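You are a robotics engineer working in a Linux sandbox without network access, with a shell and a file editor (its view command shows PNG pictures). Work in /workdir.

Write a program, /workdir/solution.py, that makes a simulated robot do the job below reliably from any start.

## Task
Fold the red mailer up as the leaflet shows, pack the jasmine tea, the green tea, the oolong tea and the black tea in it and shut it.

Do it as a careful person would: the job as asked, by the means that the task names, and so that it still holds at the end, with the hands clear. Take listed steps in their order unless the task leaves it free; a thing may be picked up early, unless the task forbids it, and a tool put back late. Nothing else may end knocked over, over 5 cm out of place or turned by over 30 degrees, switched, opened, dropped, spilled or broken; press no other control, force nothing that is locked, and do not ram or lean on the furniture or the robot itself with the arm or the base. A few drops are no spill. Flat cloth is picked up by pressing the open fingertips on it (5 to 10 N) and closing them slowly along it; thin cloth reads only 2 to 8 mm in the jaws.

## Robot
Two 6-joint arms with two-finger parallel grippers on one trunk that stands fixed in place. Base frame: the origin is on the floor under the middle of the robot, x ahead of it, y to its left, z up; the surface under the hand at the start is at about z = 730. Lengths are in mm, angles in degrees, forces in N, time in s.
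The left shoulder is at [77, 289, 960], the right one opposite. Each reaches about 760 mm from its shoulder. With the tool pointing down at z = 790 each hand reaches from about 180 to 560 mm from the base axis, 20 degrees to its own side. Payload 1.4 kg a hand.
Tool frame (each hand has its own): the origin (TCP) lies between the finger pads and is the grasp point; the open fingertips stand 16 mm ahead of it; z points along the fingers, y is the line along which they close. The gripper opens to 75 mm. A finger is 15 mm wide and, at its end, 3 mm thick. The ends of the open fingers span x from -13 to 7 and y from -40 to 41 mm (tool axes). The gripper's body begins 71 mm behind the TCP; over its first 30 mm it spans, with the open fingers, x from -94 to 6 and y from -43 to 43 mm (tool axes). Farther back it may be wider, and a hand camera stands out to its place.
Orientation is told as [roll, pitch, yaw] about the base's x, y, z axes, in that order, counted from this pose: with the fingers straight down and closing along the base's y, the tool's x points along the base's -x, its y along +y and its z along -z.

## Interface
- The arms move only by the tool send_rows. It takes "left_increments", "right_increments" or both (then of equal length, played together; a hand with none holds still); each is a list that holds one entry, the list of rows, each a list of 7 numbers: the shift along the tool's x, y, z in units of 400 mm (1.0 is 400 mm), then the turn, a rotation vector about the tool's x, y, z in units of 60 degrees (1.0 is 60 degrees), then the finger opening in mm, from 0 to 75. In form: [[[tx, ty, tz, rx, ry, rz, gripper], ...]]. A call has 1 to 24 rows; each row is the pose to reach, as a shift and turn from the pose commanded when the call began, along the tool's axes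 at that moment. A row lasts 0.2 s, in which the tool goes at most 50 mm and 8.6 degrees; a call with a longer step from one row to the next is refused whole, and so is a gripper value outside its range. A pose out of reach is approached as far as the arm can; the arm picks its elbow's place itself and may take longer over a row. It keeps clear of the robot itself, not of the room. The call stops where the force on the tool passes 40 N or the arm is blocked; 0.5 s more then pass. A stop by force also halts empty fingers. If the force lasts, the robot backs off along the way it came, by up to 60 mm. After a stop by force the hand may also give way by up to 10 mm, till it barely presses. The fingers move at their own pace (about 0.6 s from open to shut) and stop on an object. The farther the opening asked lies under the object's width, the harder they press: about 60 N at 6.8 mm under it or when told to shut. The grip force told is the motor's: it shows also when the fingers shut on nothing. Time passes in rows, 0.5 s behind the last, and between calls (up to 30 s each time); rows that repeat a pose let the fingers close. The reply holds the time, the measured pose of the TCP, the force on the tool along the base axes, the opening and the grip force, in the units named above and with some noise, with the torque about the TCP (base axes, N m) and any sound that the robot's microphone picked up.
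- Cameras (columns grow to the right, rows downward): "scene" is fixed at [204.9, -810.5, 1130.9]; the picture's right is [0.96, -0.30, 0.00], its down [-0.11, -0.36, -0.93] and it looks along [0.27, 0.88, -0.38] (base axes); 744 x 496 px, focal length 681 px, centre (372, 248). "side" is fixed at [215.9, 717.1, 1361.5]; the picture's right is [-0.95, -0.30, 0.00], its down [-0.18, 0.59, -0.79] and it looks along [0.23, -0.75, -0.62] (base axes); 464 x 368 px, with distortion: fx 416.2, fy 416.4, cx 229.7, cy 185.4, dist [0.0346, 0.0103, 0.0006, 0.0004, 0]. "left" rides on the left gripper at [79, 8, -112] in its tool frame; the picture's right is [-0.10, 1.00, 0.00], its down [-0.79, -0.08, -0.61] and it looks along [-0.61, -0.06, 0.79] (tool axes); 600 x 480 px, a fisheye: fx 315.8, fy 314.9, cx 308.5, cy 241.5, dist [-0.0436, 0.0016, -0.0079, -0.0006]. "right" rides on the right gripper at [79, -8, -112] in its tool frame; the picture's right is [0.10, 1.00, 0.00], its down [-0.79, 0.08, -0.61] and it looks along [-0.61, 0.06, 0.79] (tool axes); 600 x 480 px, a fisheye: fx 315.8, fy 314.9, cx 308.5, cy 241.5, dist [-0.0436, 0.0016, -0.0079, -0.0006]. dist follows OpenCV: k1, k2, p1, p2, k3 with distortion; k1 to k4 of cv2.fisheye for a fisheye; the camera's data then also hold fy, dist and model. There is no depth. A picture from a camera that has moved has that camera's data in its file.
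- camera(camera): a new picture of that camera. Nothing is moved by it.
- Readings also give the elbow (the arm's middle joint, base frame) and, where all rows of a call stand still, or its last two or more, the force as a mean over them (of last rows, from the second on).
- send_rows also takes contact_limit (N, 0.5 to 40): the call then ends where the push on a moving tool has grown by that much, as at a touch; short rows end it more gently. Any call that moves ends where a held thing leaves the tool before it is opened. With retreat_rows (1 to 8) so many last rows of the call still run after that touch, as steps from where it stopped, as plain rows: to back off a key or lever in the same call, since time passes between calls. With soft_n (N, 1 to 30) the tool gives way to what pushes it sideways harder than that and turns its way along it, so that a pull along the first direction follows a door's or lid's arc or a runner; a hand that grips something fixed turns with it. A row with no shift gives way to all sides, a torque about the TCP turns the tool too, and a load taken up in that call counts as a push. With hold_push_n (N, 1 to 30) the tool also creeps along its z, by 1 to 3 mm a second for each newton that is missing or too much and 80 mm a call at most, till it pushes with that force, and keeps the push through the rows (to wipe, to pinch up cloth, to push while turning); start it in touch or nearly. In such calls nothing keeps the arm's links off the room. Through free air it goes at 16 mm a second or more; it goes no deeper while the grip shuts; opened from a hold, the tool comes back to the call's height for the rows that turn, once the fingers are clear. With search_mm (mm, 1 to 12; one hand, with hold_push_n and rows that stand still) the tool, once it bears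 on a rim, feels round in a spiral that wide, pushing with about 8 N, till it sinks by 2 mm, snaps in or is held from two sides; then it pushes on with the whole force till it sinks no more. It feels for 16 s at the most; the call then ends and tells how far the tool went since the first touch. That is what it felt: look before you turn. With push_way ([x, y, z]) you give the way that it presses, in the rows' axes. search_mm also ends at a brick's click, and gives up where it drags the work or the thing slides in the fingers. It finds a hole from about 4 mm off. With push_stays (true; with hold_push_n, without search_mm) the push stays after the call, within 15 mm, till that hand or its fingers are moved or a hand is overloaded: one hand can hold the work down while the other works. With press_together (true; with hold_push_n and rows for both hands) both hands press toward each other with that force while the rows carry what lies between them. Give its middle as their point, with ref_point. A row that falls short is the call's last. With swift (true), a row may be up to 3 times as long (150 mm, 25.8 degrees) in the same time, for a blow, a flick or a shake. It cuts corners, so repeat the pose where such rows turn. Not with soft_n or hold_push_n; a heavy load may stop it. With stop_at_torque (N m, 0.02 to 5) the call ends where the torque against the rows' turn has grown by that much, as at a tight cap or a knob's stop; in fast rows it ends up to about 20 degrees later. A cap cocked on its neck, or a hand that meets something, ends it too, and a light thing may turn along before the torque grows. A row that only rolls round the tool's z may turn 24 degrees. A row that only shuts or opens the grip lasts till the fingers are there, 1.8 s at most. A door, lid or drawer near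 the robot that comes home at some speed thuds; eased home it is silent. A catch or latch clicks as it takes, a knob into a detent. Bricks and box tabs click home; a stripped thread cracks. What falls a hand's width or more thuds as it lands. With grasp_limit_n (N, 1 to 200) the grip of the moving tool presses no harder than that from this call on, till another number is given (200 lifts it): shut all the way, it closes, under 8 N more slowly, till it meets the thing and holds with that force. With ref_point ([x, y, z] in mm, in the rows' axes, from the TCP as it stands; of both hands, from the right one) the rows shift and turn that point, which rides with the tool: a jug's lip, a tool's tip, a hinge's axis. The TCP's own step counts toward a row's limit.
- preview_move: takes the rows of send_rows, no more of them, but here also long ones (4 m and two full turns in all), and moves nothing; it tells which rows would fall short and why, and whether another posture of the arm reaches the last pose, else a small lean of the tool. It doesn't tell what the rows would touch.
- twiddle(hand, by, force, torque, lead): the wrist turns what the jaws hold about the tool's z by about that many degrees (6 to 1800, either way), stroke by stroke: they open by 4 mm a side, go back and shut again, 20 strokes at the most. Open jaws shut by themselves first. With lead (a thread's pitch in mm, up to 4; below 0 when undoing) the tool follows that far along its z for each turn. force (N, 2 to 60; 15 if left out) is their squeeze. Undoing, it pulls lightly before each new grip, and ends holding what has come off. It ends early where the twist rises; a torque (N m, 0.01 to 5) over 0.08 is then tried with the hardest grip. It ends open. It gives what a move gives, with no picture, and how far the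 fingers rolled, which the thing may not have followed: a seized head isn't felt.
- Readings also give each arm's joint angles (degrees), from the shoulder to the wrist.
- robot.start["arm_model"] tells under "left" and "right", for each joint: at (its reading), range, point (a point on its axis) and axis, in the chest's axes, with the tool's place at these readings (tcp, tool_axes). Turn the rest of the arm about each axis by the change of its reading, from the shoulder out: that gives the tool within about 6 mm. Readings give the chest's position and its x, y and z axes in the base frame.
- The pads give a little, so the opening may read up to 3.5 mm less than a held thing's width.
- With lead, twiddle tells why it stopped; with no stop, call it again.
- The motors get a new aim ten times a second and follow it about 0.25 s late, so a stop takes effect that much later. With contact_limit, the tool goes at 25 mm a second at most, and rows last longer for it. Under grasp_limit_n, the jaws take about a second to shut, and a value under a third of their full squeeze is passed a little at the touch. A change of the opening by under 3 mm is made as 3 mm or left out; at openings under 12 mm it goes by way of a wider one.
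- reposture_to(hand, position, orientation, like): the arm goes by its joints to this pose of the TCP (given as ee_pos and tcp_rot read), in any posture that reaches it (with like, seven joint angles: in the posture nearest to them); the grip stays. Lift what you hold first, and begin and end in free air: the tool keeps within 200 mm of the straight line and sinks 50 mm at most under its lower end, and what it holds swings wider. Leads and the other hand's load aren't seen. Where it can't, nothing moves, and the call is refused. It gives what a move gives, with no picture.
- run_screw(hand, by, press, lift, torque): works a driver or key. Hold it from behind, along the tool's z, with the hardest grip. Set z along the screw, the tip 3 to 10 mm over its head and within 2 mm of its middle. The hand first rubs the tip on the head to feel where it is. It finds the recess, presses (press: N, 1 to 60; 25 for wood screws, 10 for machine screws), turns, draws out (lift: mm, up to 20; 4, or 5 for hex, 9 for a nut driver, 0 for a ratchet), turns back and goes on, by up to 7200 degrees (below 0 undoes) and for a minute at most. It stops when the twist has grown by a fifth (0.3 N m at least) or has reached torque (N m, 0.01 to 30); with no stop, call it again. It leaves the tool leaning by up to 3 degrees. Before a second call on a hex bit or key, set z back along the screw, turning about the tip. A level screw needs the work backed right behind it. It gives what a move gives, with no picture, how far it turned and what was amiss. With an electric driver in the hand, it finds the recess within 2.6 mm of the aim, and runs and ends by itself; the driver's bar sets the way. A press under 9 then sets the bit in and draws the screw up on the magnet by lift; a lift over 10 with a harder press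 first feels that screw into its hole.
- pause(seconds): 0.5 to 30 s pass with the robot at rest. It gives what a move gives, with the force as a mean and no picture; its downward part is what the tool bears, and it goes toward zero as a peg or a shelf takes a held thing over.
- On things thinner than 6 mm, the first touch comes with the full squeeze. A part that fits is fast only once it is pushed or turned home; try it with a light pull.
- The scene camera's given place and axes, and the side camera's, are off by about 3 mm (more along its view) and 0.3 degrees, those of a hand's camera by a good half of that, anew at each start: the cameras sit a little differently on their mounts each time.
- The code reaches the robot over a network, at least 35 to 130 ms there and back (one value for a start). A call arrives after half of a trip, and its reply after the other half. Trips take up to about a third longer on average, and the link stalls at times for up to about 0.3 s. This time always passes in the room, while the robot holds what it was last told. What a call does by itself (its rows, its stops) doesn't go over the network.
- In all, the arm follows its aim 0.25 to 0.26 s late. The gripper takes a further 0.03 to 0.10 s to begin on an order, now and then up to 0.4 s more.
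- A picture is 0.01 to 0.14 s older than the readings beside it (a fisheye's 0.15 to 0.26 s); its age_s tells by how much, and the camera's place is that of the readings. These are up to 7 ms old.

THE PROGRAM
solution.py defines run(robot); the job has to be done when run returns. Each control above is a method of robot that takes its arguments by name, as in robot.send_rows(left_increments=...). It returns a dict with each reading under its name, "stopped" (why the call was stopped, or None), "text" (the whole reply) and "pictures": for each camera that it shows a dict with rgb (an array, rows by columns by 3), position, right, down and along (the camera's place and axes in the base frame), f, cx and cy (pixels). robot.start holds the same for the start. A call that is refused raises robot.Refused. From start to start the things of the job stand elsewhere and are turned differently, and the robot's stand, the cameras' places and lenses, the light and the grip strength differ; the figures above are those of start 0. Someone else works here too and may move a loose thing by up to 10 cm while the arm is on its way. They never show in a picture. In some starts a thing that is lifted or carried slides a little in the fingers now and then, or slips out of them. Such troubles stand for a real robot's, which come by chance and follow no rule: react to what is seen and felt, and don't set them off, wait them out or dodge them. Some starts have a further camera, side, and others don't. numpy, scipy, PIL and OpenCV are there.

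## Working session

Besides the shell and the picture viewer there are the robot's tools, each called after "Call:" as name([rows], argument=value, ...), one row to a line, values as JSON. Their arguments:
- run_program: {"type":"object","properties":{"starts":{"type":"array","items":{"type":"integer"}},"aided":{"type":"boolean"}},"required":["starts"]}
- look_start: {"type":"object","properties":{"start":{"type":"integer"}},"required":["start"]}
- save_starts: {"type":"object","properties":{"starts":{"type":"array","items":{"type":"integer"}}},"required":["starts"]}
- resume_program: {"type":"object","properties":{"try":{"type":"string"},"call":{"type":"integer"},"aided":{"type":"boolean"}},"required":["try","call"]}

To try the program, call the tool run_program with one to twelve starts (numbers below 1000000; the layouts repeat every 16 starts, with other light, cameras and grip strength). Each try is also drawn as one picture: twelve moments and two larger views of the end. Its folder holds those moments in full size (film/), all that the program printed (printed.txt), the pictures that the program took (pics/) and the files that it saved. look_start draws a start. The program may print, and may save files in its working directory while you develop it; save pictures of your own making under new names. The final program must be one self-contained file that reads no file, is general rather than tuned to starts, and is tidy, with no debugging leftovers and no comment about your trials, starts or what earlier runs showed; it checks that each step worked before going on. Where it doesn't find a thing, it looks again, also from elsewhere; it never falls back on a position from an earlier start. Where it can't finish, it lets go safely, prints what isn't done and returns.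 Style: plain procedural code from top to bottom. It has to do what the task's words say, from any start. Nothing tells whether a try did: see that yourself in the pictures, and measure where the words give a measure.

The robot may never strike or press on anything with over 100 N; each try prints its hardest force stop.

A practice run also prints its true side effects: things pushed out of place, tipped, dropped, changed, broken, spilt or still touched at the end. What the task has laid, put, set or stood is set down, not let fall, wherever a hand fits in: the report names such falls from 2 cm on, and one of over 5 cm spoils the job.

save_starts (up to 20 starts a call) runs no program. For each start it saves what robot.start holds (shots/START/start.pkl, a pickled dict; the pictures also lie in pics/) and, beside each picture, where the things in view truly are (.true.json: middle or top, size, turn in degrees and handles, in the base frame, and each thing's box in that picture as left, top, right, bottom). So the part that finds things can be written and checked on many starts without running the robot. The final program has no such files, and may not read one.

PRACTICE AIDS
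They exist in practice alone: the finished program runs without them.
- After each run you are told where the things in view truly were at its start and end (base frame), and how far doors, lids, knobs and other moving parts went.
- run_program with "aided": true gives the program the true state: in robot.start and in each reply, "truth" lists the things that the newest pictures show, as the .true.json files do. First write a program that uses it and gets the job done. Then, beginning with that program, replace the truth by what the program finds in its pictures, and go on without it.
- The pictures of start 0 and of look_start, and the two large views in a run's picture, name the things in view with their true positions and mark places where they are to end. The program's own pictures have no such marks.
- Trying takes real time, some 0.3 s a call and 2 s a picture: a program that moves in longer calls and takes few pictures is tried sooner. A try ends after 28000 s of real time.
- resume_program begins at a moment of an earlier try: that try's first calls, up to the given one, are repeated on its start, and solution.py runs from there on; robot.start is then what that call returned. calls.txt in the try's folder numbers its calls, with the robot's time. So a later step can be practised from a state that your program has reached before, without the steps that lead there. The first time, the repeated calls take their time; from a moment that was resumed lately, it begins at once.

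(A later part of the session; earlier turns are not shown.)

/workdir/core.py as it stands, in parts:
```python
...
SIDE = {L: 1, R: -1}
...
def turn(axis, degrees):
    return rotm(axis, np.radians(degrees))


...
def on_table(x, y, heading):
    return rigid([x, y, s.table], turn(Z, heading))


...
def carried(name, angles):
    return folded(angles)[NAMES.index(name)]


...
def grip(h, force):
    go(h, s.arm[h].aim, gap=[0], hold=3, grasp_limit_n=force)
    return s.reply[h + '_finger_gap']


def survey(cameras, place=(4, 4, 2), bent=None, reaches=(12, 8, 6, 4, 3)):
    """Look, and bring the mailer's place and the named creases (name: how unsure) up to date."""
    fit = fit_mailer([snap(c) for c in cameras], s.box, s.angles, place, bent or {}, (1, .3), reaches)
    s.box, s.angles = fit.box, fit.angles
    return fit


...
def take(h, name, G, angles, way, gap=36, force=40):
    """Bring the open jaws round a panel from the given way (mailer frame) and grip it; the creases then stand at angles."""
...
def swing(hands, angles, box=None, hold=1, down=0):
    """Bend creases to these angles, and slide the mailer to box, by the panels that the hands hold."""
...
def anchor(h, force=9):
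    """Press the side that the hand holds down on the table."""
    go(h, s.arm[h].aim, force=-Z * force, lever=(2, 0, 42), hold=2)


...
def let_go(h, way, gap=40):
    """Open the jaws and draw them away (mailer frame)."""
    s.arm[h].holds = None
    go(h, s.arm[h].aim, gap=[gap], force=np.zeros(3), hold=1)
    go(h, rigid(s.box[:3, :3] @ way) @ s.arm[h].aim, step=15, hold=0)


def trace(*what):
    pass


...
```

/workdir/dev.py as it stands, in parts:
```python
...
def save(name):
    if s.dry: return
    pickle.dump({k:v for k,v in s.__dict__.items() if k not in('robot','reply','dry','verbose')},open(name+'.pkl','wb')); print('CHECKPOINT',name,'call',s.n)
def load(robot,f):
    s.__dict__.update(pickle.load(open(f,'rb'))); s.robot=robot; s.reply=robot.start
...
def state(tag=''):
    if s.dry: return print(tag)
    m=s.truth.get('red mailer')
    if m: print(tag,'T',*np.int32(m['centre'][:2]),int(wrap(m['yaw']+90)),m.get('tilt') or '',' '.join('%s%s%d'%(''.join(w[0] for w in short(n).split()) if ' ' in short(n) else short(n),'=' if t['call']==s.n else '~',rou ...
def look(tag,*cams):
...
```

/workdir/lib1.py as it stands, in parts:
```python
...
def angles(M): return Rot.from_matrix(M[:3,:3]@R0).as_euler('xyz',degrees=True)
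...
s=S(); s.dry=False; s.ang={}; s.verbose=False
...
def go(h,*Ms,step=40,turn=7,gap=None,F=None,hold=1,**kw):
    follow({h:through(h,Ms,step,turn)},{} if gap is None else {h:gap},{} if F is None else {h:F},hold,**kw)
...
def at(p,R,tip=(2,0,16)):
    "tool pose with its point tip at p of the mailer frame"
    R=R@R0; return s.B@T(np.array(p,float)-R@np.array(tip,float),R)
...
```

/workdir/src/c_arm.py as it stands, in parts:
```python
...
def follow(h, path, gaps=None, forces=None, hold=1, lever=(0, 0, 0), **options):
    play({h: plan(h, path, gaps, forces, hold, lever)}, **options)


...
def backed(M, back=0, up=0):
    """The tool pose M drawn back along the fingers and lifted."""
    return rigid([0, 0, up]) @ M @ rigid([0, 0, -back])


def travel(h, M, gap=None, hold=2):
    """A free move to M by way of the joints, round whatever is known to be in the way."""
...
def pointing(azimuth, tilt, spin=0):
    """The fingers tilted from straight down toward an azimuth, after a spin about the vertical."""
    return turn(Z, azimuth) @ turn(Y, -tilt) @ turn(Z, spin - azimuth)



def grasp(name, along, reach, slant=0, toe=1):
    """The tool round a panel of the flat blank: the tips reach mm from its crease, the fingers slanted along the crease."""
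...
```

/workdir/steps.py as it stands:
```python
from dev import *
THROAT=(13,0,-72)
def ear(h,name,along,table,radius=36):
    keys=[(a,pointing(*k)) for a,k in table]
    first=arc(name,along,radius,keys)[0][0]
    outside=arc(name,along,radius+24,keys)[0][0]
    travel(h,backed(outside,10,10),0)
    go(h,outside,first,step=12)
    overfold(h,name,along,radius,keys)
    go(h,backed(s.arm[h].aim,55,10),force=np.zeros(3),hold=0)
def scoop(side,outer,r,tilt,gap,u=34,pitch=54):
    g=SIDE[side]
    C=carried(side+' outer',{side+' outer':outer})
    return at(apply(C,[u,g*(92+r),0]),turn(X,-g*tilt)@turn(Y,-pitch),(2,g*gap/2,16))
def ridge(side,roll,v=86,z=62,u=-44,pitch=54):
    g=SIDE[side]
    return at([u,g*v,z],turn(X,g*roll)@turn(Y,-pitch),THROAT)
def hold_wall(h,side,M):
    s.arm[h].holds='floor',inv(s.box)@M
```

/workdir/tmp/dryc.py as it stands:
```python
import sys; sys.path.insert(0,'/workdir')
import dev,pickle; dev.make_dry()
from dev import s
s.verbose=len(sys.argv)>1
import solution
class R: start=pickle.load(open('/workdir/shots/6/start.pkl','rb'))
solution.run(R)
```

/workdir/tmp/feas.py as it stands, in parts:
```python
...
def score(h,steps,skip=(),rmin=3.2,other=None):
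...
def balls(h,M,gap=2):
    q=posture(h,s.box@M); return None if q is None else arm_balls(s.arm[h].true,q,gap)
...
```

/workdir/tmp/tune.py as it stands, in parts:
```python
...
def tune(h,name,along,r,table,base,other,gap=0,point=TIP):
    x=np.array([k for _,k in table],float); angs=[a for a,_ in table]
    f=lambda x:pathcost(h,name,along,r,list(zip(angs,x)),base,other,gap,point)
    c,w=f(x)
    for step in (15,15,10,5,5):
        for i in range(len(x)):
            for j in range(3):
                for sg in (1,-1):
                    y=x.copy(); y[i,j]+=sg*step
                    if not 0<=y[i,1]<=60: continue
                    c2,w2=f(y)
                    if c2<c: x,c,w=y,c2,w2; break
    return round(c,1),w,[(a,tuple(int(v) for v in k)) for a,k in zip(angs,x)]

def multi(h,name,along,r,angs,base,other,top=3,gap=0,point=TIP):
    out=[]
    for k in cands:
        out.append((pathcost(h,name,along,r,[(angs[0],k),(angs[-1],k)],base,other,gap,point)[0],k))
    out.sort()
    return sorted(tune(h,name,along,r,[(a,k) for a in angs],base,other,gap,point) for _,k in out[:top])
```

Call:
resume_program(try="072_start6", call=266, aided=true)

```text
start 6: the program ran to its end; ended at 451 s after 9 calls; force stops 0; side effects: present left back ear is still touched; picture: runs/079_start6/film.png
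truly, at the start (base frame, mm): red mailer middle [377.0, -31.0, 731.0], turned -88.0 degrees; jasmine tea middle [469.0, 258.0, 740.0], turned -90.0 degrees; red mailer inside top [381.0, -31.0, 732.0], turned -88.0 degrees; green tea middle [577.0, -320.0, 740.0], turned -141.0 degrees; oolong tea middle [625.0, 261.0, 740.0], turned 128.0 degrees; black tea middle [279.0, -320.0, 740.0], turned -158.0 degrees; red mailer right outer wall middle [381.0, -153.0, 731.0], turned to -0.0 degrees (shut 90.0, open 0.0); red mailer right wall top middle [382.0, -185.0, 731.0], turned to 0.0 degrees (shut 90.0, open 0.0); red mailer right front ear middle [296.0, -148.0, 731.0], turned to -0.0 degrees (shut 90.0, open 0.0); red mailer right inner wall middle [383.0, -216.0, 731.0], turned to 0.0 degrees (shut 90.0, open 0.0); red mailer left front ear middle [289.0, 80.0, 731.0], turned to -0.0 degrees (shut 90.0, open 0.0); red mailer right back ear middle [464.0, -142.0, 731.0], turned to 0.0 degrees (shut 90.0, open 0.0); red mailer front wall middle [291.0, -34.0, 731.0], turned to 0.0 degrees (shut 90.0, open 0.0); red mailer left outer wall middle [373.0, 90.0, 731.0], turned to -0.0 degrees (shut 90.0, open 0.0); red mailer left wall top middle [371.0, 122.0, 731.0], turned to 0.0 degrees (shut 90.0, open 0.0); red mailer back wall middle [462.0, -28.0, 731.0], turned to -0.0 degrees (shut 90.0, open 0.0)
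truly, at the end (base frame, mm): red mailer middle [413.0, -42.0, 732.0], turned -79.0 degrees; jasmine tea middle [469.0, 258.0, 740.0], turned -90.0 degrees; green tea middle [577.0, -320.0, 740.0], turned -141.0 degrees; oolong tea middle [625.0, 261.0, 740.0], turned 128.0 degrees; black tea middle [279.0, -320.0, 740.0], turned -158.0 degrees; red mailer right inner wall middle [430.0, -126.0, 764.0], turned to 94.8 degrees (shut 90.0, open 0.0); red mailer right outer wall middle [431.0, -132.0, 763.0], turned to 89.6 degrees (shut 90.0, open 0.0); red mailer right wall top middle [430.0, -129.0, 792.0], turned to 85.1 degrees (shut 90.0, open 0.0); red mailer left back ear middle [427.0, 68.0, 758.0], turned to 53.0 degrees (shut 90.0, open 0.0); red mailer right front ear middle [399.0, -135.0, 762.0], turned to 89.5 degrees (shut 90.0, open 0.0); red mailer left outer wall middle [389.0, 77.0, 731.0], turned to 0.9 degrees (shut 90.0, open 0.0); red mailer left front ear middle [363.0, 44.0, 759.0], turned to 79.4 degrees (shut 90.0, open 0.0); red mailer left wall top middle [383.0, 109.0, 732.0], turned to 0.8 degrees (shut 90.0, open 0.0); red mailer left inner wall middle [378.0, 130.0, 754.0], turned to 49.0 degrees (shut 90.0, open 0.0); red mailer left lid wing middle [445.0, 72.0, 846.0], turned to 0.1 degrees (shut 90.0, open 0.0); red mailer right lid wing middle [481.0, -132.0, 848.0], turned to 13.0 degrees (shut 90.0, open 0.0)
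truly, parts that move: red mailer right outer wall turns from 90 (shut) to 0 (open) degrees: -0 at the start, -0 to 90.5 on the way, 89.6 at the end; red mailer right wall top turns from 90 (shut) to 0 (open) degrees: 0 at the start, 0 to 87.8 on the way, 85.1 at the end; red mailer right front ear turns from 90 (shut) to 0 (open) degrees: -0 at the start, -0 to 90.1 on the way, 89.5 at the end; red mailer right inner wall turns from 90 (shut) to 0 (open) degrees: 0 at the start, 0 to 134.9 on the way, 94.8 at the end; red mailer left front ear turns from 90 (shut) to 0 (open) degrees: -0 at the start, -0 to 79.4 on the way, 79.4 at the end; red mailer right back ear turns from 90 (shut) to 0 (open) degrees: 0 at the start, 0 to 0 on the way, 0 at the end; red mailer front wall turns from 90 (shut) to 0 (open) degrees: 0 at the start, 0 to 0 on the way, 0 at the end; red mailer left outer wall turns from 90 (shut) to 0 (open) degrees: -0 at the start, -0 to 0.9 on the way, 0.9 at the end
  ! 267 stopped in row 1 (right hand): the held thing left the tool; the commanded pose is now the measured one
(18, array([-43.2, -82.6,  59.3])) r [ 34.8 -91.2  17.9] g 14.0 5.7 F [-2.2, -1.5, 16.5]  T 411 -43 11  ro=90 rt=62 rfe=90 ri=118 lfe=79 rbe~80 front~90 back~78 rw=3 li=49 lbe=53
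(22, array([-43.6, -82.4,  58.1])) r [ 34.3 -91.1  16.6] g 14.3 6.1 F [-2.0, -2.0, 19.7]  T 412 -43 11  ro=90 rt=72 rfe=90 ri=108 lfe=79 rbe~80 front~90 back~78 rw=13 li=49 lbe=53
  ! 273 heard: click, click
(25, array([-45.9, -83.5,  55.7])) r [ 31.3 -92.6  13.1] g 16.5 1.4 F [0.4, 0.1, 20.2]  T 412 -43 11  ro=90 rt=88 rfe=90 ri=93 lfe=79 rbe~80 front~90 back~78 rw=13 li=49 lbe=53
open r [ 31.5 -88.2  25.1] g 34.2 0.1 F [2.9, 3.9, -5.6]  T 413 -42 11 1 ro=90 rt=85 rfe=90 ri=95 lfe=79 rbe~80 front~90 back~78 rw=13 li=49 lbe=53
CHECKPOINT c14 call 275
```

```bash
cd /workdir
cat >> steps.py <<'E'
def latch(h):
    heard=s.heard
    go(h,ridge(h,0),step=4,gap=[15],lever=THROAT,hold=0)
    go(h,ridge(h,9),step=4,force=-Z*12,lever=THROAT,hold=0)
    for f in (20,24,27,30,32):
        follow(h,[ridge(h,r) for r in (12,15,15,12,9,6,6,9,12)],forces=[-Z*f],lever=THROAT,hold=1); trace(str((f,tip(h,THROAT))),h)
        if s.heard>=heard+2: break
    go(h,s.arm[h].aim,force=np.zeros(3),lever=THROAT,hold=1)
    go(h,ridge(h,0,89,72),gap=[30],lever=THROAT,hold=0); trace('open',h)
    s.angles.update({h+' outer':90,h+' top':85,h+' inner':95,h+' front ear':90,h+' back ear':90})
def roll_in(h):
    for k in ((34,50,50,46),(55,45,48,48),(75,44,46,50),(91,42,45,52),(91,37,31,46),(91,35,17,39),(91,33,6,32),(91,30,0,16)):
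        go(h,scoop(h,*k),gap=k[3],step=10); trace(str(k),h)
E
cat > solution.py <<'E'
import sys; sys.path.insert(0,'/workdir')
from steps import *
@guarded
def run(robot):
    load(robot,'/workdir/runs/079_start6/c14.pkl')
    s.angles.update({'front':90,'back':89,'right outer':90,'right top':84,'right inner':96,'right front ear':90,'right back ear':90,'left front ear':79,'left inner':49,'right wing':13,'left top':0})
    M=at([0,-89,35],turn(Y,-35))
    go(R,at([10,-89,45],turn(Y,-48)),M,step=10,gap=30); grip(R,20); hold_wall(R,R,M); anchor(R,5)
    way=-(carried('left back ear',s.angles)@s.arm[L].holds[1])[:3,2]*50
    let_go(L,way,30)
    go(L,backed(s.arm[L].aim,20,30))
    swing([R],{},on_table(405,25,-14),down=2); anchor(R,8)
    survey(('scene',L),bent={'left back ear':5,'back':4,'left front ear':5})
    A=(-50,46,-95)
    ear(L,'left back ear',97,[(s.angles['left back ear']-18,A),(168,A),(110,A)])
    take(L,'left inner',grasp('left inner',-10,30,25),{},(-17,19,31),30)
    save('c17')
    for o,i in ((10,49),(30,45),(60,28),(92,12),(50,45)): swing([L],{'left outer':o,'left inner':i},hold=0)
    let_go(L,(-17,10,45),30); trace('free',L)
    s.angles.update({'left outer':38,'left inner':52})
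    travel(L,scoop(L,24,85,50,48),48)
    save('c18')
    roll_in(L)
    latch(L)
    go(L,backed(s.arm[L].aim,0,50),hold=3)
    save('c19')
E
python tmp/dryc.py | grep -v mailer
```

```text
    run:16 take:884 left marg 44 [ -3.  42. 114.   9.  48.  -3.] {'jasmine tea': 4}
```

Call:
resume_program(try="079_start6", call=275, aided=true)

```text
start 6: the program ran to its end; ended at 535 s after 47 calls; force stops 0; side effects: present right side is still touched; present right inner is still touched; present left inner is still touched; picture: runs/080_start6/film.png
truly, at the start (base frame, mm): red mailer middle [377.0, -31.0, 731.0], turned -88.0 degrees; jasmine tea middle [469.0, 258.0, 740.0], turned -90.0 degrees; red mailer inside top [381.0, -31.0, 732.0], turned -88.0 degrees; green tea middle [577.0, -320.0, 740.0], turned -141.0 degrees; oolong tea middle [625.0, 261.0, 740.0], turned 128.0 degrees; black tea middle [279.0, -320.0, 740.0], turned -158.0 degrees; red mailer right outer wall middle [381.0, -153.0, 731.0], turned to -0.0 degrees (shut 90.0, open 0.0); red mailer right wall top middle [382.0, -185.0, 731.0], turned to 0.0 degrees (shut 90.0, open 0.0); red mailer right front ear middle [296.0, -148.0, 731.0], turned to -0.0 degrees (shut 90.0, open 0.0); red mailer right inner wall middle [383.0, -216.0, 731.0], turned to 0.0 degrees (shut 90.0, open 0.0); red mailer left front ear middle [289.0, 80.0, 731.0], turned to -0.0 degrees (shut 90.0, open 0.0); red mailer right back ear middle [464.0, -142.0, 731.0], turned to 0.0 degrees (shut 90.0, open 0.0); red mailer front wall middle [291.0, -34.0, 731.0], turned to 0.0 degrees (shut 90.0, open 0.0); red mailer left outer wall middle [373.0, 90.0, 731.0], turned to -0.0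 degrees (shut 90.0, open 0.0); red mailer left wall top middle [371.0, 122.0, 731.0], turned to 0.0 degrees (shut 90.0, open 0.0); red mailer back wall middle [462.0, -28.0, 731.0], turned to -0.0 degrees (shut 90.0, open 0.0)
truly, at the end (base frame, mm): red mailer middle [407.0, 12.0, 731.0], turned -104.0 degrees; jasmine tea middle [469.0, 258.0, 740.0], turned -90.0 degrees; green tea middle [577.0, -320.0, 740.0], turned -141.0 degrees; oolong tea middle [625.0, 261.0, 740.0], turned 128.0 degrees; black tea middle [279.0, -320.0, 740.0], turned -158.0 degrees; red mailer right front ear middle [354.0, -66.0, 760.0], turned to 90.0 degrees (shut 90.0, open 0.0); red mailer right wall top middle [385.0, -74.0, 790.0], turned to 84.0 degrees (shut 90.0, open 0.0); red mailer right inner wall middle [386.0, -72.0, 762.0], turned to 96.4 degrees (shut 90.0, open 0.0); red mailer right outer wall middle [385.0, -77.0, 761.0], turned to 90.4 degrees (shut 90.0, open 0.0); red mailer left inner wall middle [435.0, 123.0, 808.0], turned to 66.7 degrees (shut 90.0, open 0.0); red mailer left lid wing middle [495.0, 97.0, 846.0], turned to 0.1 degrees (shut 90.0, open 0.0); red mailer left wall top middle [438.0, 136.0, 781.0], turned to 1.4 degrees (shut 90.0, open 0.0); red mailer left back ear middle [462.0, 92.0, 761.0], turned to 85.8 degrees (shut 90.0, open 0.0); red mailer left outer wall middle [434.0, 118.0, 755.0], turned to 53.8 degrees (shut 90.0, open 0.0); red mailer left front ear middle [397.0, 108.0, 760.0], turned to 85.4 degrees (shut 90.0, open 0.0); red mailer front wall middle [351.0, 26.0, 760.0], turned to 87.5 degrees (shut 90.0, open 0.0)
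truly, parts that move: red mailer right outer wall turns from 90 (shut) to 0 (open) degrees: -0 at the start, -0 to 90.5 on the way, 90.4 at the end; red mailer right wall top turns from 90 (shut) to 0 (open) degrees: 0 at the start, 0 to 87.8 on the way, 84 at the end; red mailer right front ear turns from 90 (shut) to 0 (open) degrees: -0 at the start, -0 to 90.1 on the way, 90 at the end; red mailer right inner wall turns from 90 (shut) to 0 (open) degrees: 0 at the start, 0 to 134.9 on the way, 96.4 at the end; red mailer left front ear turns from 90 (shut) to 0 (open) degrees: -0 at the start, -0 to 88.8 on the way, 85.4 at the end; red mailer right back ear turns from 90 (shut) to 0 (open) degrees: 0 at the start, 0 to 0 on the way, 0 at the end; red mailer front wall turns from 90 (shut) to 0 (open) degrees: 0 at the start, 0 to 89.4 on the way, 87.5 at the end; red mailer left outer wall turns from 90 (shut) to 0 (open) degrees: -0 at the start, -0 to 82.7 on the way, 53.8 at the end
 rfe=90 ri=96 lfe=80 rbe~80 front~88 lo=30 back~91 rw~13 li=59 lbe=86
(55, 45, 48, 48) l [ 33.5 108.9  53.6] g 48.4 3.0 F [2.4, 3.1, -4.0]  T 408 20 -14  ro=90 rt=84 rfe=90 ri=96 lfe=84 rbe~80 front~88 lo=44 lt=-3 back~91 rw~13 li=55 lbe=87
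(75, 44, 46, 50) l [ 35.  100.9  56.5] g 49.3 6.4 F [3.6, 5.7, -2.1]  T 408 18 -14  ro=90 rt=84 rfe=90 ri=96 lfe=85 rbe~80 front~88 lo=50 lt=-6 back~91 rw~13 li=57 lbe=88
(91, 42, 45, 52) l [35.9 91.  54.8] g 50.4 45.2 F [2.5, 6.8, -3.6]  T 407 12 -14  ro=90 rt=84 rfe=90 ri=96 lfe=85 rbe~80 front=87 lo=51 lt=-12 back~91 rw~13 li=68 lbe=88
(91, 37, 31, 46) l [36.5 85.4 52.2] g 50.4 33.3 F [-2.7, 4.9, 0.3]  T 407 12 -14  ro=90 rt=84 rfe=90 ri=96 lfe=86 rbe~80 front=87 lo=57 lt=-3 back~91 rw~13 li=66 lbe=88
(91, 35, 17, 39) l [36.6 84.2 46.1] g 49.8 31.5 F [-2.9, 5.4, 0.1]  T 408 12 -15  ro=90 rt=84 rfe=90 ri=96 lfe=86 rbe~80 front~87 lo=60 lt=2 back~91 rw~13 li=72 lbe=88
(91, 33, 6, 32) l [35.9 88.1 39.4] g 49.3 33.3 F [-3.4, 5.0, 6.9]  T 408 12 -15  ro=90 rt=84 rfe=90 ri=96 lfe=86 rbe~80 front~87 lo=59 lt=2 back~91 rw~13 li=83 lbe=88
(91, 30, 0, 16) l [36.1 93.9 34.5] g 49.0 30.8 F [-2.5, 5.2, 4.4]  T 408 12 -15  ro=90 rt=84 rfe=90 ri=96 lfe=86 rbe~80 front~87 lo=56 lt=2 back~91 rw~13 li=92 lbe=88
(20, array([-44.6,  90.5,  63.8])) l [ 33.4 101.7  22.9] g 49.3 32.9 F [-5.0, 6.0, 27.3]  T 408 11 -15  ro=90 rt=84 rfe=90 ri=96 lfe=85 rbe~80 front=87 lo=51 lt=2 back~91 rw~13 li=109 lbe=87
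(24, array([-45.9,  91.4,  59.8])) l [ 31.8 102.8  18.7] g 49.6 34.0 F [-6.4, 6.3, 24.2]  T 408 11 -15  ro=90 rt=84 rfe=90 ri=96 lfe=85 rbe~80 front~87 lo=51 lt=2 back~91 rw~13 li=111 lbe=86
(27, array([-46.9,  91.6,  58.4])) l [ 30.8 103.1  17.2] g 49.8 34.5 F [-5.0, 6.3, 27.0]  T 408 11 -15  ro=90 rt=84 rfe=90 ri=96 lfe=85 rbe~80 front~87 lo=50 lt=2 back~91 rw~13 li=112 lbe=84
(30, array([-47.5,  91.5,  57.6])) l [ 30.1 102.8  16.3] g 49.8 35.2 F [-4.5, 7.3, 29.2]  T 408 11 -15  ro=90 rt=84 rfe=90 ri=96 lfe=85 rbe~80 front~87 lo=49 lt=2 back~91 rw~13 li=112 lbe=84
(32, array([-48.9,  92. ,  56.2])) l [ 28.5 103.5  14.5] g 49.8 35.4 F [-4.3, 7.2, 30.6]  T 408 11 -15  ro=90 rt=84 rfe=90 ri=96 lfe=84 rbe~80 front~87 lo=48 lt=3 back~91 rw~13 li=112 lbe=83
open l [36.4 97.3 32. ] g 49.0 30.2 F [5.1, -2.2, -0.8]  T 408 11 -14  ro=90 rt=84 rfe=90 ri=96 lfe=85 rbe~80 front~87 lo=50 lt=2 back~91 rw~13 li=97 lbe=83
  ! 320 stopped in row 4 (left hand): the held thing left the tool; the commanded pose is now the measured one
CHECKPOINT c19 call 322
```

```bash
cd /workdir && head -20 runs/080_start6/printed.txt | sed 's/ro=90 rt=8. rfe=90 ri=9.//; s/rbe~80//; s/rw~13//' | cut -c1-220
```

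```text
swung r [ -3.  -91.2  31.7] g 7.8 16.3 F [-2.8, -5.2, 2.1]  T 407 20 -13   lfe=79  front=89 back=91 rw=13 li~49 lbe~52
survey [409.8  21.6] -13.5 q 0.93 n 427 {'left back ear': '52+-1', 'back': '88+-0', 'left front ear': '79+-5'}  T 407 21 -13   lfe=79  front=89 back=91 rw=13 li~49 lbe~52
over l [46.9 55.  40.8] g 0.0 43.9 F [-5.5, 2.4, 2.0]  T 407 20 -13   lfe=79  front~89 back=91  li~50 lbe=166
take l [-13.4 176.6  20.4] g 30.0 0.0 F [-5.1, 1.0, 2.3]  T 407 20 -13   lfe=79  front=89 back~91 rw=13 li=50 lbe~87
took l [-10.7 174.9  23.3] g 1.7 35.1 F [-2.0, -0.9, -2.5]  T 407 20 -14   lfe=79  front=89 back~91 rw=13 li=49 lbe~87
CHECKPOINT c17 call 294
swung l [-10.4 169.4  37.1] g 1.7 35.9 F [6.1, 1.0, -3.6]  T 408 21 -14 1  lfe=79  front=89 lo=7 back~91 rw=13 li=52 lbe~87
swung l [ -9.9 157.5  58. ] g 1.7 34.7 F [0.7, 0.8, -4.6]  T 408 21 -14 2  lfe=80  front=89 lo=19 lt=1 back~91  li=54 lbe=86
swung l [-10.7 133.5  81.7] g 1.7 35.1 F [0.2, 2.6, -4.1]  T 407 21 -14 1  lfe=85  front~89 lo=46 back~91  li=43 lbe=87
swung l [-10.6  90.2  92.7] g 1.7 34.7 F [-4.9, 6.5, 0.1]  T 407 20 -14   lfe=89  front~89 lo=83 lt=-2 back~91  li=25 lbe=89
swung l [-10.1 131.4  77.3] g 1.7 35.3 F [4.2, -2.0, -0.5]  T 408 20 -14   lfe=85  front~89 lo=48 lt=-1 back~91  li=49 lbe=88
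free l [-29.2 140.1 122.4] g 29.7 0.0 F [1.6, -1.9, 0.4]  T 408 20 -14   lfe~84  front=88 lo~40 back=91 rw=13 li=51 lbe~87
CHECKPOINT c18 call 302
(34, 50, 50, 46) l [ 33.3 122.6  43.5] g 45.1 1.2 F [0.3, 3.3, 4.1]  T 408 20 -14   lfe=80  front~88 lo=30 back~91  li=59 lbe=86
(55, 45, 48, 48) l [ 33.5 108.9  53.6] g 48.4 3.0 F [2.4, 3.1, -4.0]  T 408 20 -14   lfe=84  front~88 lo=44 lt=-3 back~91  li=55 lbe=87
(75, 44, 46, 50) l [ 35.  100.9  56.5] g 49.3 6.4 F [3.6, 5.7, -2.1]  T 408 18 -14   lfe=85  front~88 lo=50 lt=-6 back~91  li=57 lbe=88
(91, 42, 45, 52) l [35.9 91.  54.8] g 50.4 45.2 F [2.5, 6.8, -3.6]  T 407 12 -14   lfe=85  front=87 lo=51 lt=-12 back~91  li=68 lbe=88
(91, 37, 31, 46) l [36.5 85.4 52.2] g 50.4 33.3 F [-2.7, 4.9, 0.3]  T 407 12 -14   lfe=86  front=87 lo=57 lt=-3 back~91  li=66 lbe=88
(91, 35, 17, 39) l [36.6 84.2 46.1] g 49.8 31.5 F [-2.9, 5.4, 0.1]  T 408 12 -15   lfe=86  front~87 lo=60 lt=2 back~91  li=72 lbe=88
(91, 33, 6, 32) l [35.9 88.1 39.4] g 49.3 33.3 F [-3.4, 5.0, 6.9]  T 408 12 -15   lfe=86  front~87 lo=59 lt=2 back~91  li=83 lbe=88
```

```bash
cd /workdir && cat > solution.py <<'E'
import sys; sys.path.insert(0,'/workdir')
from steps import *
@guarded
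def run(robot):
    load(robot,'/workdir/runs/080_start6/c17.pkl')
    for o,i in ((30,45),(60,28),(94,12),(50,45)): swing([L],{'left outer':o,'left inner':i},hold=0)
    let_go(L,(-17,10,45),30); trace('free',L)
    s.angles.update({'left outer':38,'left inner':52})
    travel(L,scoop(L,18,115,50,48),48)
    save('c18')
    go(L,scoop(L,24,85,50,48),step=12); trace('first',L)
    roll_in(L)
    latch(L)
    go(L,backed(s.arm[L].aim,0,50),hold=3)
    save('c19')
E
python tmp/dryc.py | grep -v mailer
```

```text
(no output)
```

Call:
resume_program(try="080_start6", call=294, aided=true)

```text
start 6: the program ran to its end; ended at 530 s after 26 calls; force stops 0; side effects: present right side is still touched; present right inner is still touched; present left inner is still touched; picture: runs/081_start6/film.png
truly, at the start (base frame, mm): red mailer middle [377.0, -31.0, 731.0], turned -88.0 degrees; jasmine tea middle [469.0, 258.0, 740.0], turned -90.0 degrees; red mailer inside top [381.0, -31.0, 732.0], turned -88.0 degrees; green tea middle [577.0, -320.0, 740.0], turned -141.0 degrees; oolong tea middle [625.0, 261.0, 740.0], turned 128.0 degrees; black tea middle [279.0, -320.0, 740.0], turned -158.0 degrees; red mailer right outer wall middle [381.0, -153.0, 731.0], turned to -0.0 degrees (shut 90.0, open 0.0); red mailer right wall top middle [382.0, -185.0, 731.0], turned to 0.0 degrees (shut 90.0, open 0.0); red mailer right front ear middle [296.0, -148.0, 731.0], turned to -0.0 degrees (shut 90.0, open 0.0); red mailer right inner wall middle [383.0, -216.0, 731.0], turned to 0.0 degrees (shut 90.0, open 0.0); red mailer left front ear middle [289.0, 80.0, 731.0], turned to -0.0 degrees (shut 90.0, open 0.0); red mailer right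 back ear middle [464.0, -142.0, 731.0], turned to 0.0 degrees (shut 90.0, open 0.0); red mailer front wall middle [291.0, -34.0, 731.0], turned to 0.0 degrees (shut 90.0, open 0.0); red mailer left outer wall middle [373.0, 90.0, 731.0], turned to -0.0 degrees (shut 90.0, open 0.0); red mailer left wall top middle [371.0, 122.0, 731.0], turned to 0.0 degrees (shut 90.0, open 0.0); red mailer back wall middle [462.0, -28.0, 731.0], turned to -0.0 degrees (shut 90.0, open 0.0)
truly, at the end (base frame, mm): red mailer middle [412.0, 6.0, 731.0], turned -108.0 degrees; jasmine tea middle [469.0, 258.0, 740.0], turned -90.0 degrees; green tea middle [577.0, -320.0, 740.0], turned -141.0 degrees; oolong tea middle [625.0, 261.0, 740.0], turned 128.0 degrees; black tea middle [279.0, -320.0, 740.0], turned -158.0 degrees; red mailer right front ear middle [354.0, -69.0, 760.0], turned to 90.0 degrees (shut 90.0, open 0.0); red mailer right wall top middle [385.0, -78.0, 790.0], turned to 84.0 degrees (shut 90.0, open 0.0); red mailer right inner wall middle [385.0, -76.0, 762.0], turned to 96.4 degrees (shut 90.0, open 0.0); red mailer right outer wall middle [384.0, -81.0, 761.0], turned to 90.4 degrees (shut 90.0, open 0.0); red mailer left wall top middle [440.0, 93.0, 793.0], turned to 4.7 degrees (shut 90.0, open 0.0); red mailer left back ear middle [469.0, 82.0, 759.0], turned to 90.0 degrees (shut 90.0, open 0.0); red mailer left outer wall middle [440.0, 94.0, 761.0], turned to 90.4 degrees (shut 90.0, open 0.0); red mailer left lid wing middle [496.0, 88.0, 846.0], turned to 0.1 degrees (shut 90.0, open 0.0); red mailer left inner wall middle [431.0, 67.0, 804.0], turned to 67.9 degrees (shut 90.0, open 0.0); red mailer left front ear middle [408.0, 101.0, 760.0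], turned to 90.0 degrees (shut 90.0, open 0.0); red mailer front wall middle [357.0, 24.0, 760.0], turned to 88.0 degrees (shut 90.0, open 0.0)
truly, parts that move: red mailer right outer wall turns from 90 (shut) to 0 (open) degrees: -0 at the start, -0 to 90.4 on the way, 90.4 at the end; red mailer right wall top turns from 90 (shut) to 0 (open) degrees: 0 at the start, 0 to 85.1 on the way, 84 at the end; red mailer right front ear turns from 90 (shut) to 0 (open) degrees: -0 at the start, -0 to 90 on the way, 90 at the end; red mailer right inner wall turns from 90 (shut) to 0 (open) degrees: 0 at the start, 0 to 96.4 on the way, 96.4 at the end; red mailer left front ear turns from 90 (shut) to 0 (open) degrees: -0 at the start, -0 to 90.3 on the way, 90 at the end; red mailer right back ear turns from 90 (shut) to 0 (open) degrees: 0 at the start, 0 to 0 on the way, 0 at the end; red mailer front wall turns from 90 (shut) to 0 (open) degrees: 0 at the start, 0 to 89.4 on the way, 88 at the end; red mailer left outer wall turns from 90 (shut) to 0 (open) degrees: -0 at the start, -0 to 90.5 on the way, 90.4 at the end
3.4  48.8] g 47.9 0.1 F [2.2, 2.3, 3.8]  T 408 20 -14  ro=90 rt=84 rfe=90 ri=96 lfe=88 rbe~80 front~88 lo=78 lt=1 back~91 rw~13 li=63 lbe=89
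(55, 45, 48, 48) l [ 34.2 110.5  49.8] g 47.6 0.0 F [3.3, 2.8, -4.9]  T 408 20 -14 1 ro=90 rt=84 rfe=90 ri=96 lfe=90 rbe~80 front~88 lo=90 lt=1 back~91 rw~13 li=63 lbe=90
(75, 44, 46, 50) l [ 38.1 108.5  52.3] g 50.4 0.2 F [4.5, 5.2, -5.6]  T 410 18 -15 1 ro=90 rt=84 rfe=90 ri=96 lfe=90 rbe~80 front~88 lo=90 lt=2 back~91 rw~13 li=63 lbe=90
(91, 42, 45, 52) l [ 41.6 103.6  52.4] g 50.4 0.1 F [2.4, 7.0, -5.7]  T 411 14 -17 1 ro=90 rt=84 rfe=90 ri=96 lfe=90 rbe~80 front~88 lo=90 lt=3 back~91 rw~13 li=63 lbe=90
(91, 37, 31, 46) l [ 44.8 101.3  53. ] g 45.1 0.0 F [-0.5, 7.2, -1.7]  T 411 9 -17  ro=90 rt=84 rfe=90 ri=96 lfe=90 rbe~80 front~88 lo=90 lt=2 back~91 rw~13 li=63 lbe=90
(91, 35, 17, 39) l [49.8 97.3 58.5] g 38.1 0.1 F [-2.0, 8.2, 0.7]  T 411 7 -18  ro=90 rt=84 rfe=90 ri=96 lfe=90 rbe~80 front~88 lo=90 lt=7 back~91 rw~13 li=63 lbe=90
(91, 33, 6, 32) l [51.9 96.2 58.7] g 31.4 0.0 F [-6.1, 9.1, 10.5]  T 412 6 -18  ro=90 rt=84 rfe=90 ri=96 lfe=90 rbe~80 front~88 lo=90 lt=5 back~91 rw~13 li=63 lbe=90
(91, 30, 0, 16) l [52.4 92.8 54.8] g 15.7 0.0 F [-4.3, 6.8, 8.5]  T 412 6 -18  ro=90 rt=84 rfe=90 ri=96 lfe=90 rbe~80 front~88 lo=90 lt=3 back~91 rw~13 li=62 lbe=90
(20, array([-26.6,  89.4,  78. ])) l [ 54.8 102.6  45.6] g 15.1 0.1 F [-5.2, 8.9, 24.8]  T 412 6 -18  ro=90 rt=84 rfe=90 ri=96 lfe=90 rbe~80 front~88 lo=90 lt=8 back~91 rw~13 li=70 lbe=90
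(24, array([-27. ,  89.2,  77. ])) l [ 54.5 102.8  44.8] g 15.1 0.1 F [-5.5, 7.7, 27.7]  T 412 6 -18  ro=90 rt=84 rfe=90 ri=96 lfe=90 rbe~80 front~88 lo=90 lt=8 back~91 rw~13 li=69 lbe=90
(27, array([-29. ,  89.7,  75.2])) l [ 52.3 103.2  42.5] g 15.1 0.1 F [-5.4, 7.6, 29.6]  T 412 6 -18  ro=90 rt=84 rfe=90 ri=96 lfe=90 rbe~80 front~88 lo=90 lt=7 back~91 rw~13 li=67 lbe=90
(30, array([-29.1,  89.6,  74.5])) l [ 52.1 103.4  41.5] g 14.8 0.0 F [-5.9, 8.4, 31.5]  T 412 6 -18  ro=90 rt=84 rfe=90 ri=96 lfe=90 rbe~80 front~88 lo=90 lt=8 back~91 rw~13 li=67 lbe=90
  ! 317 stops so far: 1
  ! 317 stopped in row 10 (left hand): the arm was blocked; the commanded pose is now the measured one
ERR the move ended early: stopped in row 10 (left hand): the arm was blocked; the commanded pose is now the measured one [('run', 13), ('latch', 25), ('follow', 447), ('play', 440), ('send', 394)]
end T 412 6 -18  ro=90 rt=84 rfe=90 ri=96 lfe=90 rbe~80 front=88 lo=90 lt=5 back~91 rw~13 li=68 lbe=90
```

```bash
cd /workdir && grep CHECK runs/081_start6/printed.txt; python - <<'E'
t=open('steps.py').read()
t=t[:t.index('def roll_in')]+'''def astride(side,v,z,tilt,u=34,pitch=54):
    g=SIDE[side]
    return at([u,g*v,z],turn(X,-g*tilt)@turn(Y,-pitch))
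def roll_in(h):
    for v,z,tilt,gap in ((160,59,50,48),(130,68,50,48),(103,68,48,50),(74,62,45,52),(73,50,31,46),(74,42,17,39),(76.5,36,6,32),(84.5,31,0,15)):
        go(h,astride(h,v,z,tilt),gap=gap,step=10,hold=0); trace(str((v,z)),h)
'''
open('steps.py','w').write(t)
t=open('dev.py').read()
t=t.replace("if abs(t.get('now',0))>1))","if abs(t.get('now',0))>1 and (t['call']==s.n or s.__dict__.get('stale')) and not any(k in n for k in s.__dict__.get('mute',()))))")
open('dev.py','w').write(t)
E
cat > solution.py <<'E'
import sys; sys.path.insert(0,'/workdir')
from steps import *
@guarded
def run(robot):
    load(robot,'/workdir/runs/081_start6/c18.pkl'); s.mute=['right']
    roll_in(L)
    latch(L)
    go(L,backed(s.arm[L].aim,0,50),hold=3)
    save('c19')
E
python tmp/dryc.py | grep -v mailer
```

```text
CHECKPOINT c18 call 301
```

Call:
resume_program(try="081_start6", call=301, aided=true)

```text
start 6: the program ran to its end; ended at 528 s after 18 calls; force stops 0; side effects: present right side is still touched; present right inner is still touched; picture: runs/082_start6/film.png
truly, at the start (base frame, mm): red mailer middle [377.0, -31.0, 731.0], turned -88.0 degrees; jasmine tea middle [469.0, 258.0, 740.0], turned -90.0 degrees; red mailer inside top [381.0, -31.0, 732.0], turned -88.0 degrees; green tea middle [577.0, -320.0, 740.0], turned -141.0 degrees; oolong tea middle [625.0, 261.0, 740.0], turned 128.0 degrees; black tea middle [279.0, -320.0, 740.0], turned -158.0 degrees; red mailer right outer wall middle [381.0, -153.0, 731.0], turned to -0.0 degrees (shut 90.0, open 0.0); red mailer right wall top middle [382.0, -185.0, 731.0], turned to 0.0 degrees (shut 90.0, open 0.0); red mailer right front ear middle [296.0, -148.0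, 731.0], turned to -0.0 degrees (shut 90.0, open 0.0); red mailer right inner wall middle [383.0, -216.0, 731.0], turned to 0.0 degrees (shut 90.0, open 0.0); red mailer left front ear middle [289.0, 80.0, 731.0], turned to -0.0 degrees (shut 90.0, open 0.0); red mailer right back ear middle [464.0, -142.0, 731.0], turned to 0.0 degrees (shut 90.0, open 0.0); red mailer front wall middle [291.0, -34.0, 731.0], turned to 0.0 degrees (shut 90.0, open 0.0); red mailer left outer wall middle [373.0, 90.0, 731.0], turned to -0.0 degrees (shut 90.0, open 0.0); red mailer left wall top middle [371.0, 122.0, 731.0], turned to 0.0 degrees (shut 90.0, open 0.0); red mailer back wall middle [462.0, -28.0, 731.0], turned to -0.0 degrees (shut 90.0, open 0.0)
truly, at the end (base frame, mm): red mailer middle [410.0, 19.0, 731.0], turned -105.0 degrees; jasmine tea middle [469.0, 258.0, 740.0], turned -90.0 degrees; red mailer inside top [414.0, 18.0, 732.0], turned -105.0 degrees; green tea middle [577.0, -320.0, 740.0], turned -141.0 degrees; oolong tea middle [625.0, 261.0, 740.0], turned 128.0 degrees; black tea middle [279.0, -320.0, 740.0], turned -158.0 degrees; red mailer right front ear middle [355.0, -59.0, 759.0], turned to 89.7 degrees (shut 90.0, open 0.0); red mailer right wall top middle [386.0, -66.0, 790.0], turned to 84.1 degrees (shut 90.0, open 0.0); red mailer right inner wall middle [387.0, -64.0, 762.0], turned to 96.4 degrees (shut 90.0, open 0.0); red mailer right outer wall middle [385.0, -69.0, 761.0], turned to 90.2 degrees (shut 90.0, open 0.0); red mailer left wall top middle [433.0, 106.0, 790.0], turned to 82.9 degrees (shut 90.0, open 0.0); red mailer left lid wing middle [490.0, 105.0, 846.0], turned to 0.1 degrees (shut 90.0, open 0.0); red mailer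 left inner wall middle [432.0, 102.0, 762.0], turned to 96.4 degrees (shut 90.0, open 0.0); red mailer left outer wall middle [434.0, 108.0, 761.0], turned to 89.6 degrees (shut 90.0, open 0.0); red mailer left back ear middle [463.0, 97.0, 759.0], turned to 89.5 degrees (shut 90.0, open 0.0); red mailer left front ear middle [402.0, 114.0, 759.0], turned to 89.5 degrees (shut 90.0, open 0.0)
truly, parts that move: red mailer right outer wall turns from 90 (shut) to 0 (open) degrees: -0 at the start, -0 to 90.4 on the way, 90.2 at the end; red mailer right wall top turns from 90 (shut) to 0 (open) degrees: 0 at the start, 0 to 84.1 on the way, 84.1 at the end; red mailer right front ear turns from 90 (shut) to 0 (open) degrees: -0 at the start, -0 to 90 on the way, 89.7 at the end; red mailer right inner wall turns from 90 (shut) to 0 (open) degrees: 0 at the start, 0 to 96.4 on the way, 96.4 at the end; red mailer left front ear turns from 90 (shut) to 0 (open) degrees: -0 at the start, -0 to 90.1 on the way, 89.5 at the end; red mailer right back ear turns from 90 (shut) to 0 (open) degrees: 0 at the start, 0 to 0 on the way, 0 at the end; red mailer front wall turns from 90 (shut) to 0 (open) degrees: 0 at the start, 0 to 89.4 on the way, 88 at the end; red mailer left outer wall turns from 90 (shut) to 0 (open) degrees: -0 at the start, -0 to 90.5 on the way, 89.6 at the end
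(160, 59) l [ 32.1 160.2  56.6] g 47.9 0.0 F [4.0, 1.6, -5.3]  T 408 20 -14  lfe=84 lo=40 li=54 lbe=87
(130, 68) l [ 34.7 131.4  67.3] g 47.9 0.1 F [3.7, 0.8, -3.4]  T 408 20 -14  lfe=85 lo=50 lt=2 li=72 lbe=88
(103, 68) l [ 34.5 104.6  67.2] g 50.7 0.4 F [4.2, 1.1, -5.1]  T 408 20 -14  lfe=86 lo=58 lt=4 li=87 lbe=88
(74, 62) l [35.8 78.2 61.8] g 50.7 0.5 F [1.1, 1.1, 1.2]  T 408 20 -14  lfe=89 lo=86 lt=3 li=78 lbe=89
(73, 50) l [36.4 73.3 54.6] g 46.2 0.2 F [-1.4, 1.2, -2.9]  T 408 20 -14  lfe=90 lo=90 lt=5 li=92 lbe=90
(74, 42) l [37.4 73.8 46.3] g 38.9 0.1 F [0.1, 2.1, -3.2]  T 408 20 -14  lfe=90 lo=90 lt=8 li=112 lbe=90
(76.5, 36) l [37.3 75.7 41.4] g 31.9 0.6 F [-3.2, 2.0, 3.7]  T 408 20 -14  lfe=90 lo=90 lt=9 li=124 lbe=90
(84.5, 31) l [38.  83.1 39.3] g 15.1 9.0 F [-5.6, 3.3, 6.0]  T 408 20 -14  lfe=90 lo=90 lt=22 li=137 lbe=90
  ! 310 stopped in row 1 (left hand): the held thing left the tool; the commanded pose is now the measured one
(20, array([-38.3,  81. ,  59.5])) l [40.5 88.7 19.5] g 14.0 2.2 F [1.7, 0.8, 15.6]  T 410 19 -16  lfe=90 lo=90 lt=62 li=118 lbe=90
(24, array([-40.3,  81.5,  57.9])) l [38.1 89.4 17.2] g 14.3 4.1 F [-1.7, 0.0, 19.8]  T 410 19 -16  lfe=90 lo=90 lt=70 li=110 lbe=90
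  ! 316 heard: click, click
(27, array([-41.3,  81.8,  56.3])) l [37.2 89.7 15.7] g 14.3 3.2 F [0.5, 0.8, 22.6]  T 410 19 -16  lfe=90 lo=90 lt=84 li=96 lbe=90
open l [33.1 90.4 28.3] g 30.2 0.1 F [3.3, -3.0, -5.1]  T 410 19 -15  lfe=90 lo=90 lt=83 li=96 lbe=90
CHECKPOINT c19 call 319
```

```bash
cd /workdir
cat > tmp/t3.py <<'E'
from tune import *
base={'front':89,'back':89,**{f'{h} {n}':v for h in HANDS for n,v in (('outer',90),('top',84),('inner',96),('front ear',90),('back ear',90))}}
s.box=on_table(410,19,-15)
G=at([0,-89,35],turn(Y,-35),frame=I)
o=balls(R,G,8)
for along in (172,190):
    for r in multi(L,'left wing',along,40,(-20,90,174),base,o,3): print(along,r,flush=True)
s.box=on_table(400,0,0)
for v in (-30,-60):
  G=at([-56,v,35],pointing(0,0,90),frame=I); print(score(R,[(G,base,2)],('front',)))
  o=balls(R,G,2)
  for r in multi(L,'left wing',180,40,(-20,90,174),base,o,2): print(v,r,flush=True)
E
cd tmp && time python t3.py
```

```text
172 (np.float64(1.1), (10.6, 'lid', 174), [(-20, (-30, 60, 60)), (90, (-35, 60, 50)), (174, (-25, 60, 55))])
172 (np.float64(1.1), (10.8, 'lid', 174), [(-20, (-30, 60, 50)), (90, (-30, 60, 50)), (174, (-20, 60, 55))])
172 (np.float64(2.3), (8.2, 'lid', 174), [(-20, (-55, 60, 75)), (90, (-65, 55, 70)), (174, (-45, 50, 85))])
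190 (np.float64(1.0), (11.0, 'lid', 174), [(-20, (-55, 60, -75)), (90, (-60, 60, -75)), (174, (-60, 60, -75))])
190 (np.float64(2.3), (9.6, 'lid', 174), [(-20, (-55, 55, 75)), (90, (-60, 45, 70)), (174, (-45, 45, 90))])
190 (np.float64(2.3), (9.6, 'lid', 174), [(-20, (-50, 45, 75)), (90, (-60, 45, 70)), (174, (-45, 45, 90))])
(41.7, (0, 4), (39.2, 'left inner', 0))
-30 (np.float64(27.5), (-1.6, 'lid', 174), [(-20, (-95, 60, 95)), (90, (-110, 60, 90)), (174, (-80, 60, 80))])
-30 (np.float64(34.8), (-1.1, 'lid', 174), [(-20, (-90, 60, 75)), (90, (-110, 60, 75)), (174, (-75, 50, 85))])
(45.1, (0, 4), (19.0, 'right inner', 0))
-60 (np.float64(5.6), (3.6, 'lid', 174), [(-20, (-55, 60, 50)), (90, (-60, 60, 50)), (174, (-40, 60, 50))])
-60 (np.float64(12.4), (-0.8, 'lid', 174), [(-20, (-90, 60, 70)), (90, (-85, 45, 70)), (174, (-75, 60, 75))])
real	0m38.710s
user	0m38.680s
sys	0m0.120s
```

```bash
cd /workdir && cat > tmp/t3.py <<'E'
from tune import *
base={'front':89,'back':89,**{f'{h} {n}':v for h in HANDS for n,v in (('outer',90),('top',84),('inner',96),('front ear',90),('back ear',90))}}
for pose in ((410,19,-15),(390,0,-25)):
  s.box=on_table(*pose); print(pose)
  for sl in (-15,-28):
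    G=carried('right wing',base)@grasp('right wing',165,-12,sl)
    print(sl,score(R,[(G,{**base,'tuck':t},g) for t,g in ((0,30),(60,2),(90,2),(140,2))],('right wing','lid')))
  o=balls(R,G,2)
  for r in multi(L,'tuck',30,38,(-20,90,172),base,o,2): print('tuck',r,flush=True)
  for r in multi(L,'left wing',175,40,(-20,90,174),{**base,'tuck':90},o,2): print('lw',r,flush=True)
  G=at([-56,50,35],pointing(-90,35,-90),frame=I); b2={**base,'tuck':90,'left wing':90}; print(score(L,[(G,b2,30)],('front',),other=o))
  o=balls(L,G,2)
  for r in multi(R,'right wing',175,40,(-20,90,174),b2,o,2): print('rw',r,flush=True)
E
cd tmp && time python t3.py
```

```text
(410, 19, -15)
-15 (28.9, (0, 5), (7.0, 'right wing', 0))
-28 (38.4, (0, 5), (3.1, 'tuck', 3))
tuck (np.float64(1.0), (13.0, 'lid', 172), [(-20, (0, 60, 60)), (90, (5, 60, 65)), (172, (10, 60, 70))])
tuck (np.float64(1.1), (12.4, 'lid', 172), [(-20, (-15, 30, -90)), (90, (-20, 30, -90)), (172, (-25, 40, -85))])
lw (np.float64(4.4), (5.2, 'lid', 174), [(-20, (-65, 60, 90)), (90, (-75, 60, 75)), (174, (-60, 60, 90))])
lw (np.float64(4.5), (5.2, 'lid', 174), [(-20, (-70, 60, 95)), (90, (-85, 55, 75)), (174, (-60, 60, 90))])
(40.4, (0, 6), (7.0, 'left inner', 0))
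rw (np.float64(10.1), (-0.0, 'lid', 174), [(-20, (75, 60, -35)), (90, (70, 60, -35)), (174, (50, 60, -60))])
rw (np.float64(13.1), (-0.7, 'lid', 174), [(-20, (70, 60, -30)), (90, (40, 60, -40)), (174, (60, 60, -25))])
(390, 0, -25)
-15 (27.8, (0, 3), (7.0, 'right wing', 0))
-28 (35.8, (0, 3), (3.1, 'tuck', 3))
tuck (np.float64(1.0), (13.0, 'lid', 172), [(-20, (0, 60, 60)), (90, (5, 60, 65)), (172, (10, 60, 70))])
tuck (np.float64(1.1), (12.4, 'lid', 172), [(-20, (-15, 30, -90)), (90, (-20, 30, -90)), (172, (-25, 40, -85))])
lw (np.float64(3.0), (8.0, 'lid', 174), [(-20, (-60, 60, 100)), (90, (-75, 60, 85)), (174, (-65, 60, 100))])
lw (np.float64(3.3), (6.9, 'lid', 174), [(-20, (-45, 60, 80)), (90, (-65, 60, 80)), (174, (-55, 60, 90))])
(30.9, (0, 6), (7.0, 'left inner', 0))
rw (np.float64(8.7), (3.2, 'tuck', 174), [(-20, (25, 55, 130)), (90, (35, 60, 125)), (174, (80, 60, 170))])
rw (np.float64(16.5), (-1.2, 'lid', 162), [(-20, (115, 50, -30)), (90, (60, 55, -35)), (174, (60, 60, -25))])
real	0m50.830s
user	0m50.811s
sys	0m0.120s
```

```bash
cd /workdir && sed -i 's/if not 0<=y\[i,1\]<=60: continue/if not 0<=y[i,1]<=75: continue/; s/for k in cands:/for k in cands+[(az,65,sp) for az in range(-120,121,30) for sp in range(-150,151,30)]:/' tmp/tune.py && cat > tmp/t3.py <<'E'
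from tune import *
base={'front':89,'back':89,**{f'{h} {n}':v for h in HANDS for n,v in (('outer',90),('top',84),('inner',96),('front ear',90),('back ear',90))}}
for pose in ((400,0,-20),):
  s.box=on_table(*pose); print(pose)
  G=carried('right wing',base)@grasp('right wing',165,-12,-22)
  o=balls(R,G,2)
  for r in multi(L,'tuck',20,38,(-20,90,172),{**base,'left wing':90},o,2): print('tuck',r,flush=True)
  for r in multi(L,'left wing',170,40,(-20,90,174),base,o,2): print('lw',r,flush=True)
  G=at([-56,55,35],pointing(-90,40,-90),frame=I); b2={**base,'tuck':90,'left wing':90}; print(score(L,[(G,b2,30)],('front',),other=o))
  o=balls(L,G,2)
  for r in multi(R,'right wing',168,40,(-20,90,174),b2,o,3): print('rw',r,flush=True)
E
cd tmp && time python t3.py
```

```text
(400, 0, -20)
tuck (np.float64(0.8), (13.0, 'lid', 172), [(-20, (0, 70, 0)), (90, (0, 65, 0)), (172, (0, 70, 0))])
tuck (np.float64(0.9), (13.0, 'lid', 172), [(-20, (-5, 70, -30)), (90, (0, 65, -25)), (172, (-5, 70, -30))])
lw (np.float64(1.0), (11.1, 'lid', 174), [(-20, (-30, 65, 60)), (90, (-30, 65, 60)), (174, (-20, 65, 65))])
lw (np.float64(1.2), (12.0, 'lid', 174), [(-20, (0, 65, 60)), (90, (0, 65, 60)), (174, (5, 65, 65))])
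(33.8, (0, 6), (0.5, 'left inner', 0))
rw (np.float64(3.5), (8.1, 'lid', 174), [(-20, (90, 65, 135)), (90, (100, 70, 150)), (174, (75, 70, 155))])
rw (np.float64(3.9), (6.4, 'tuck', 174), [(-20, (80, 70, -15)), (90, (80, 65, -15)), (174, (35, 65, -50))])
rw (np.float64(4.2), (8.7, 'tuck', 174), [(-20, (80, 55, 140)), (90, (90, 60, 150)), (174, (60, 65, 150))])
real	0m34.373s
user	0m34.427s
sys	0m0.116s
```

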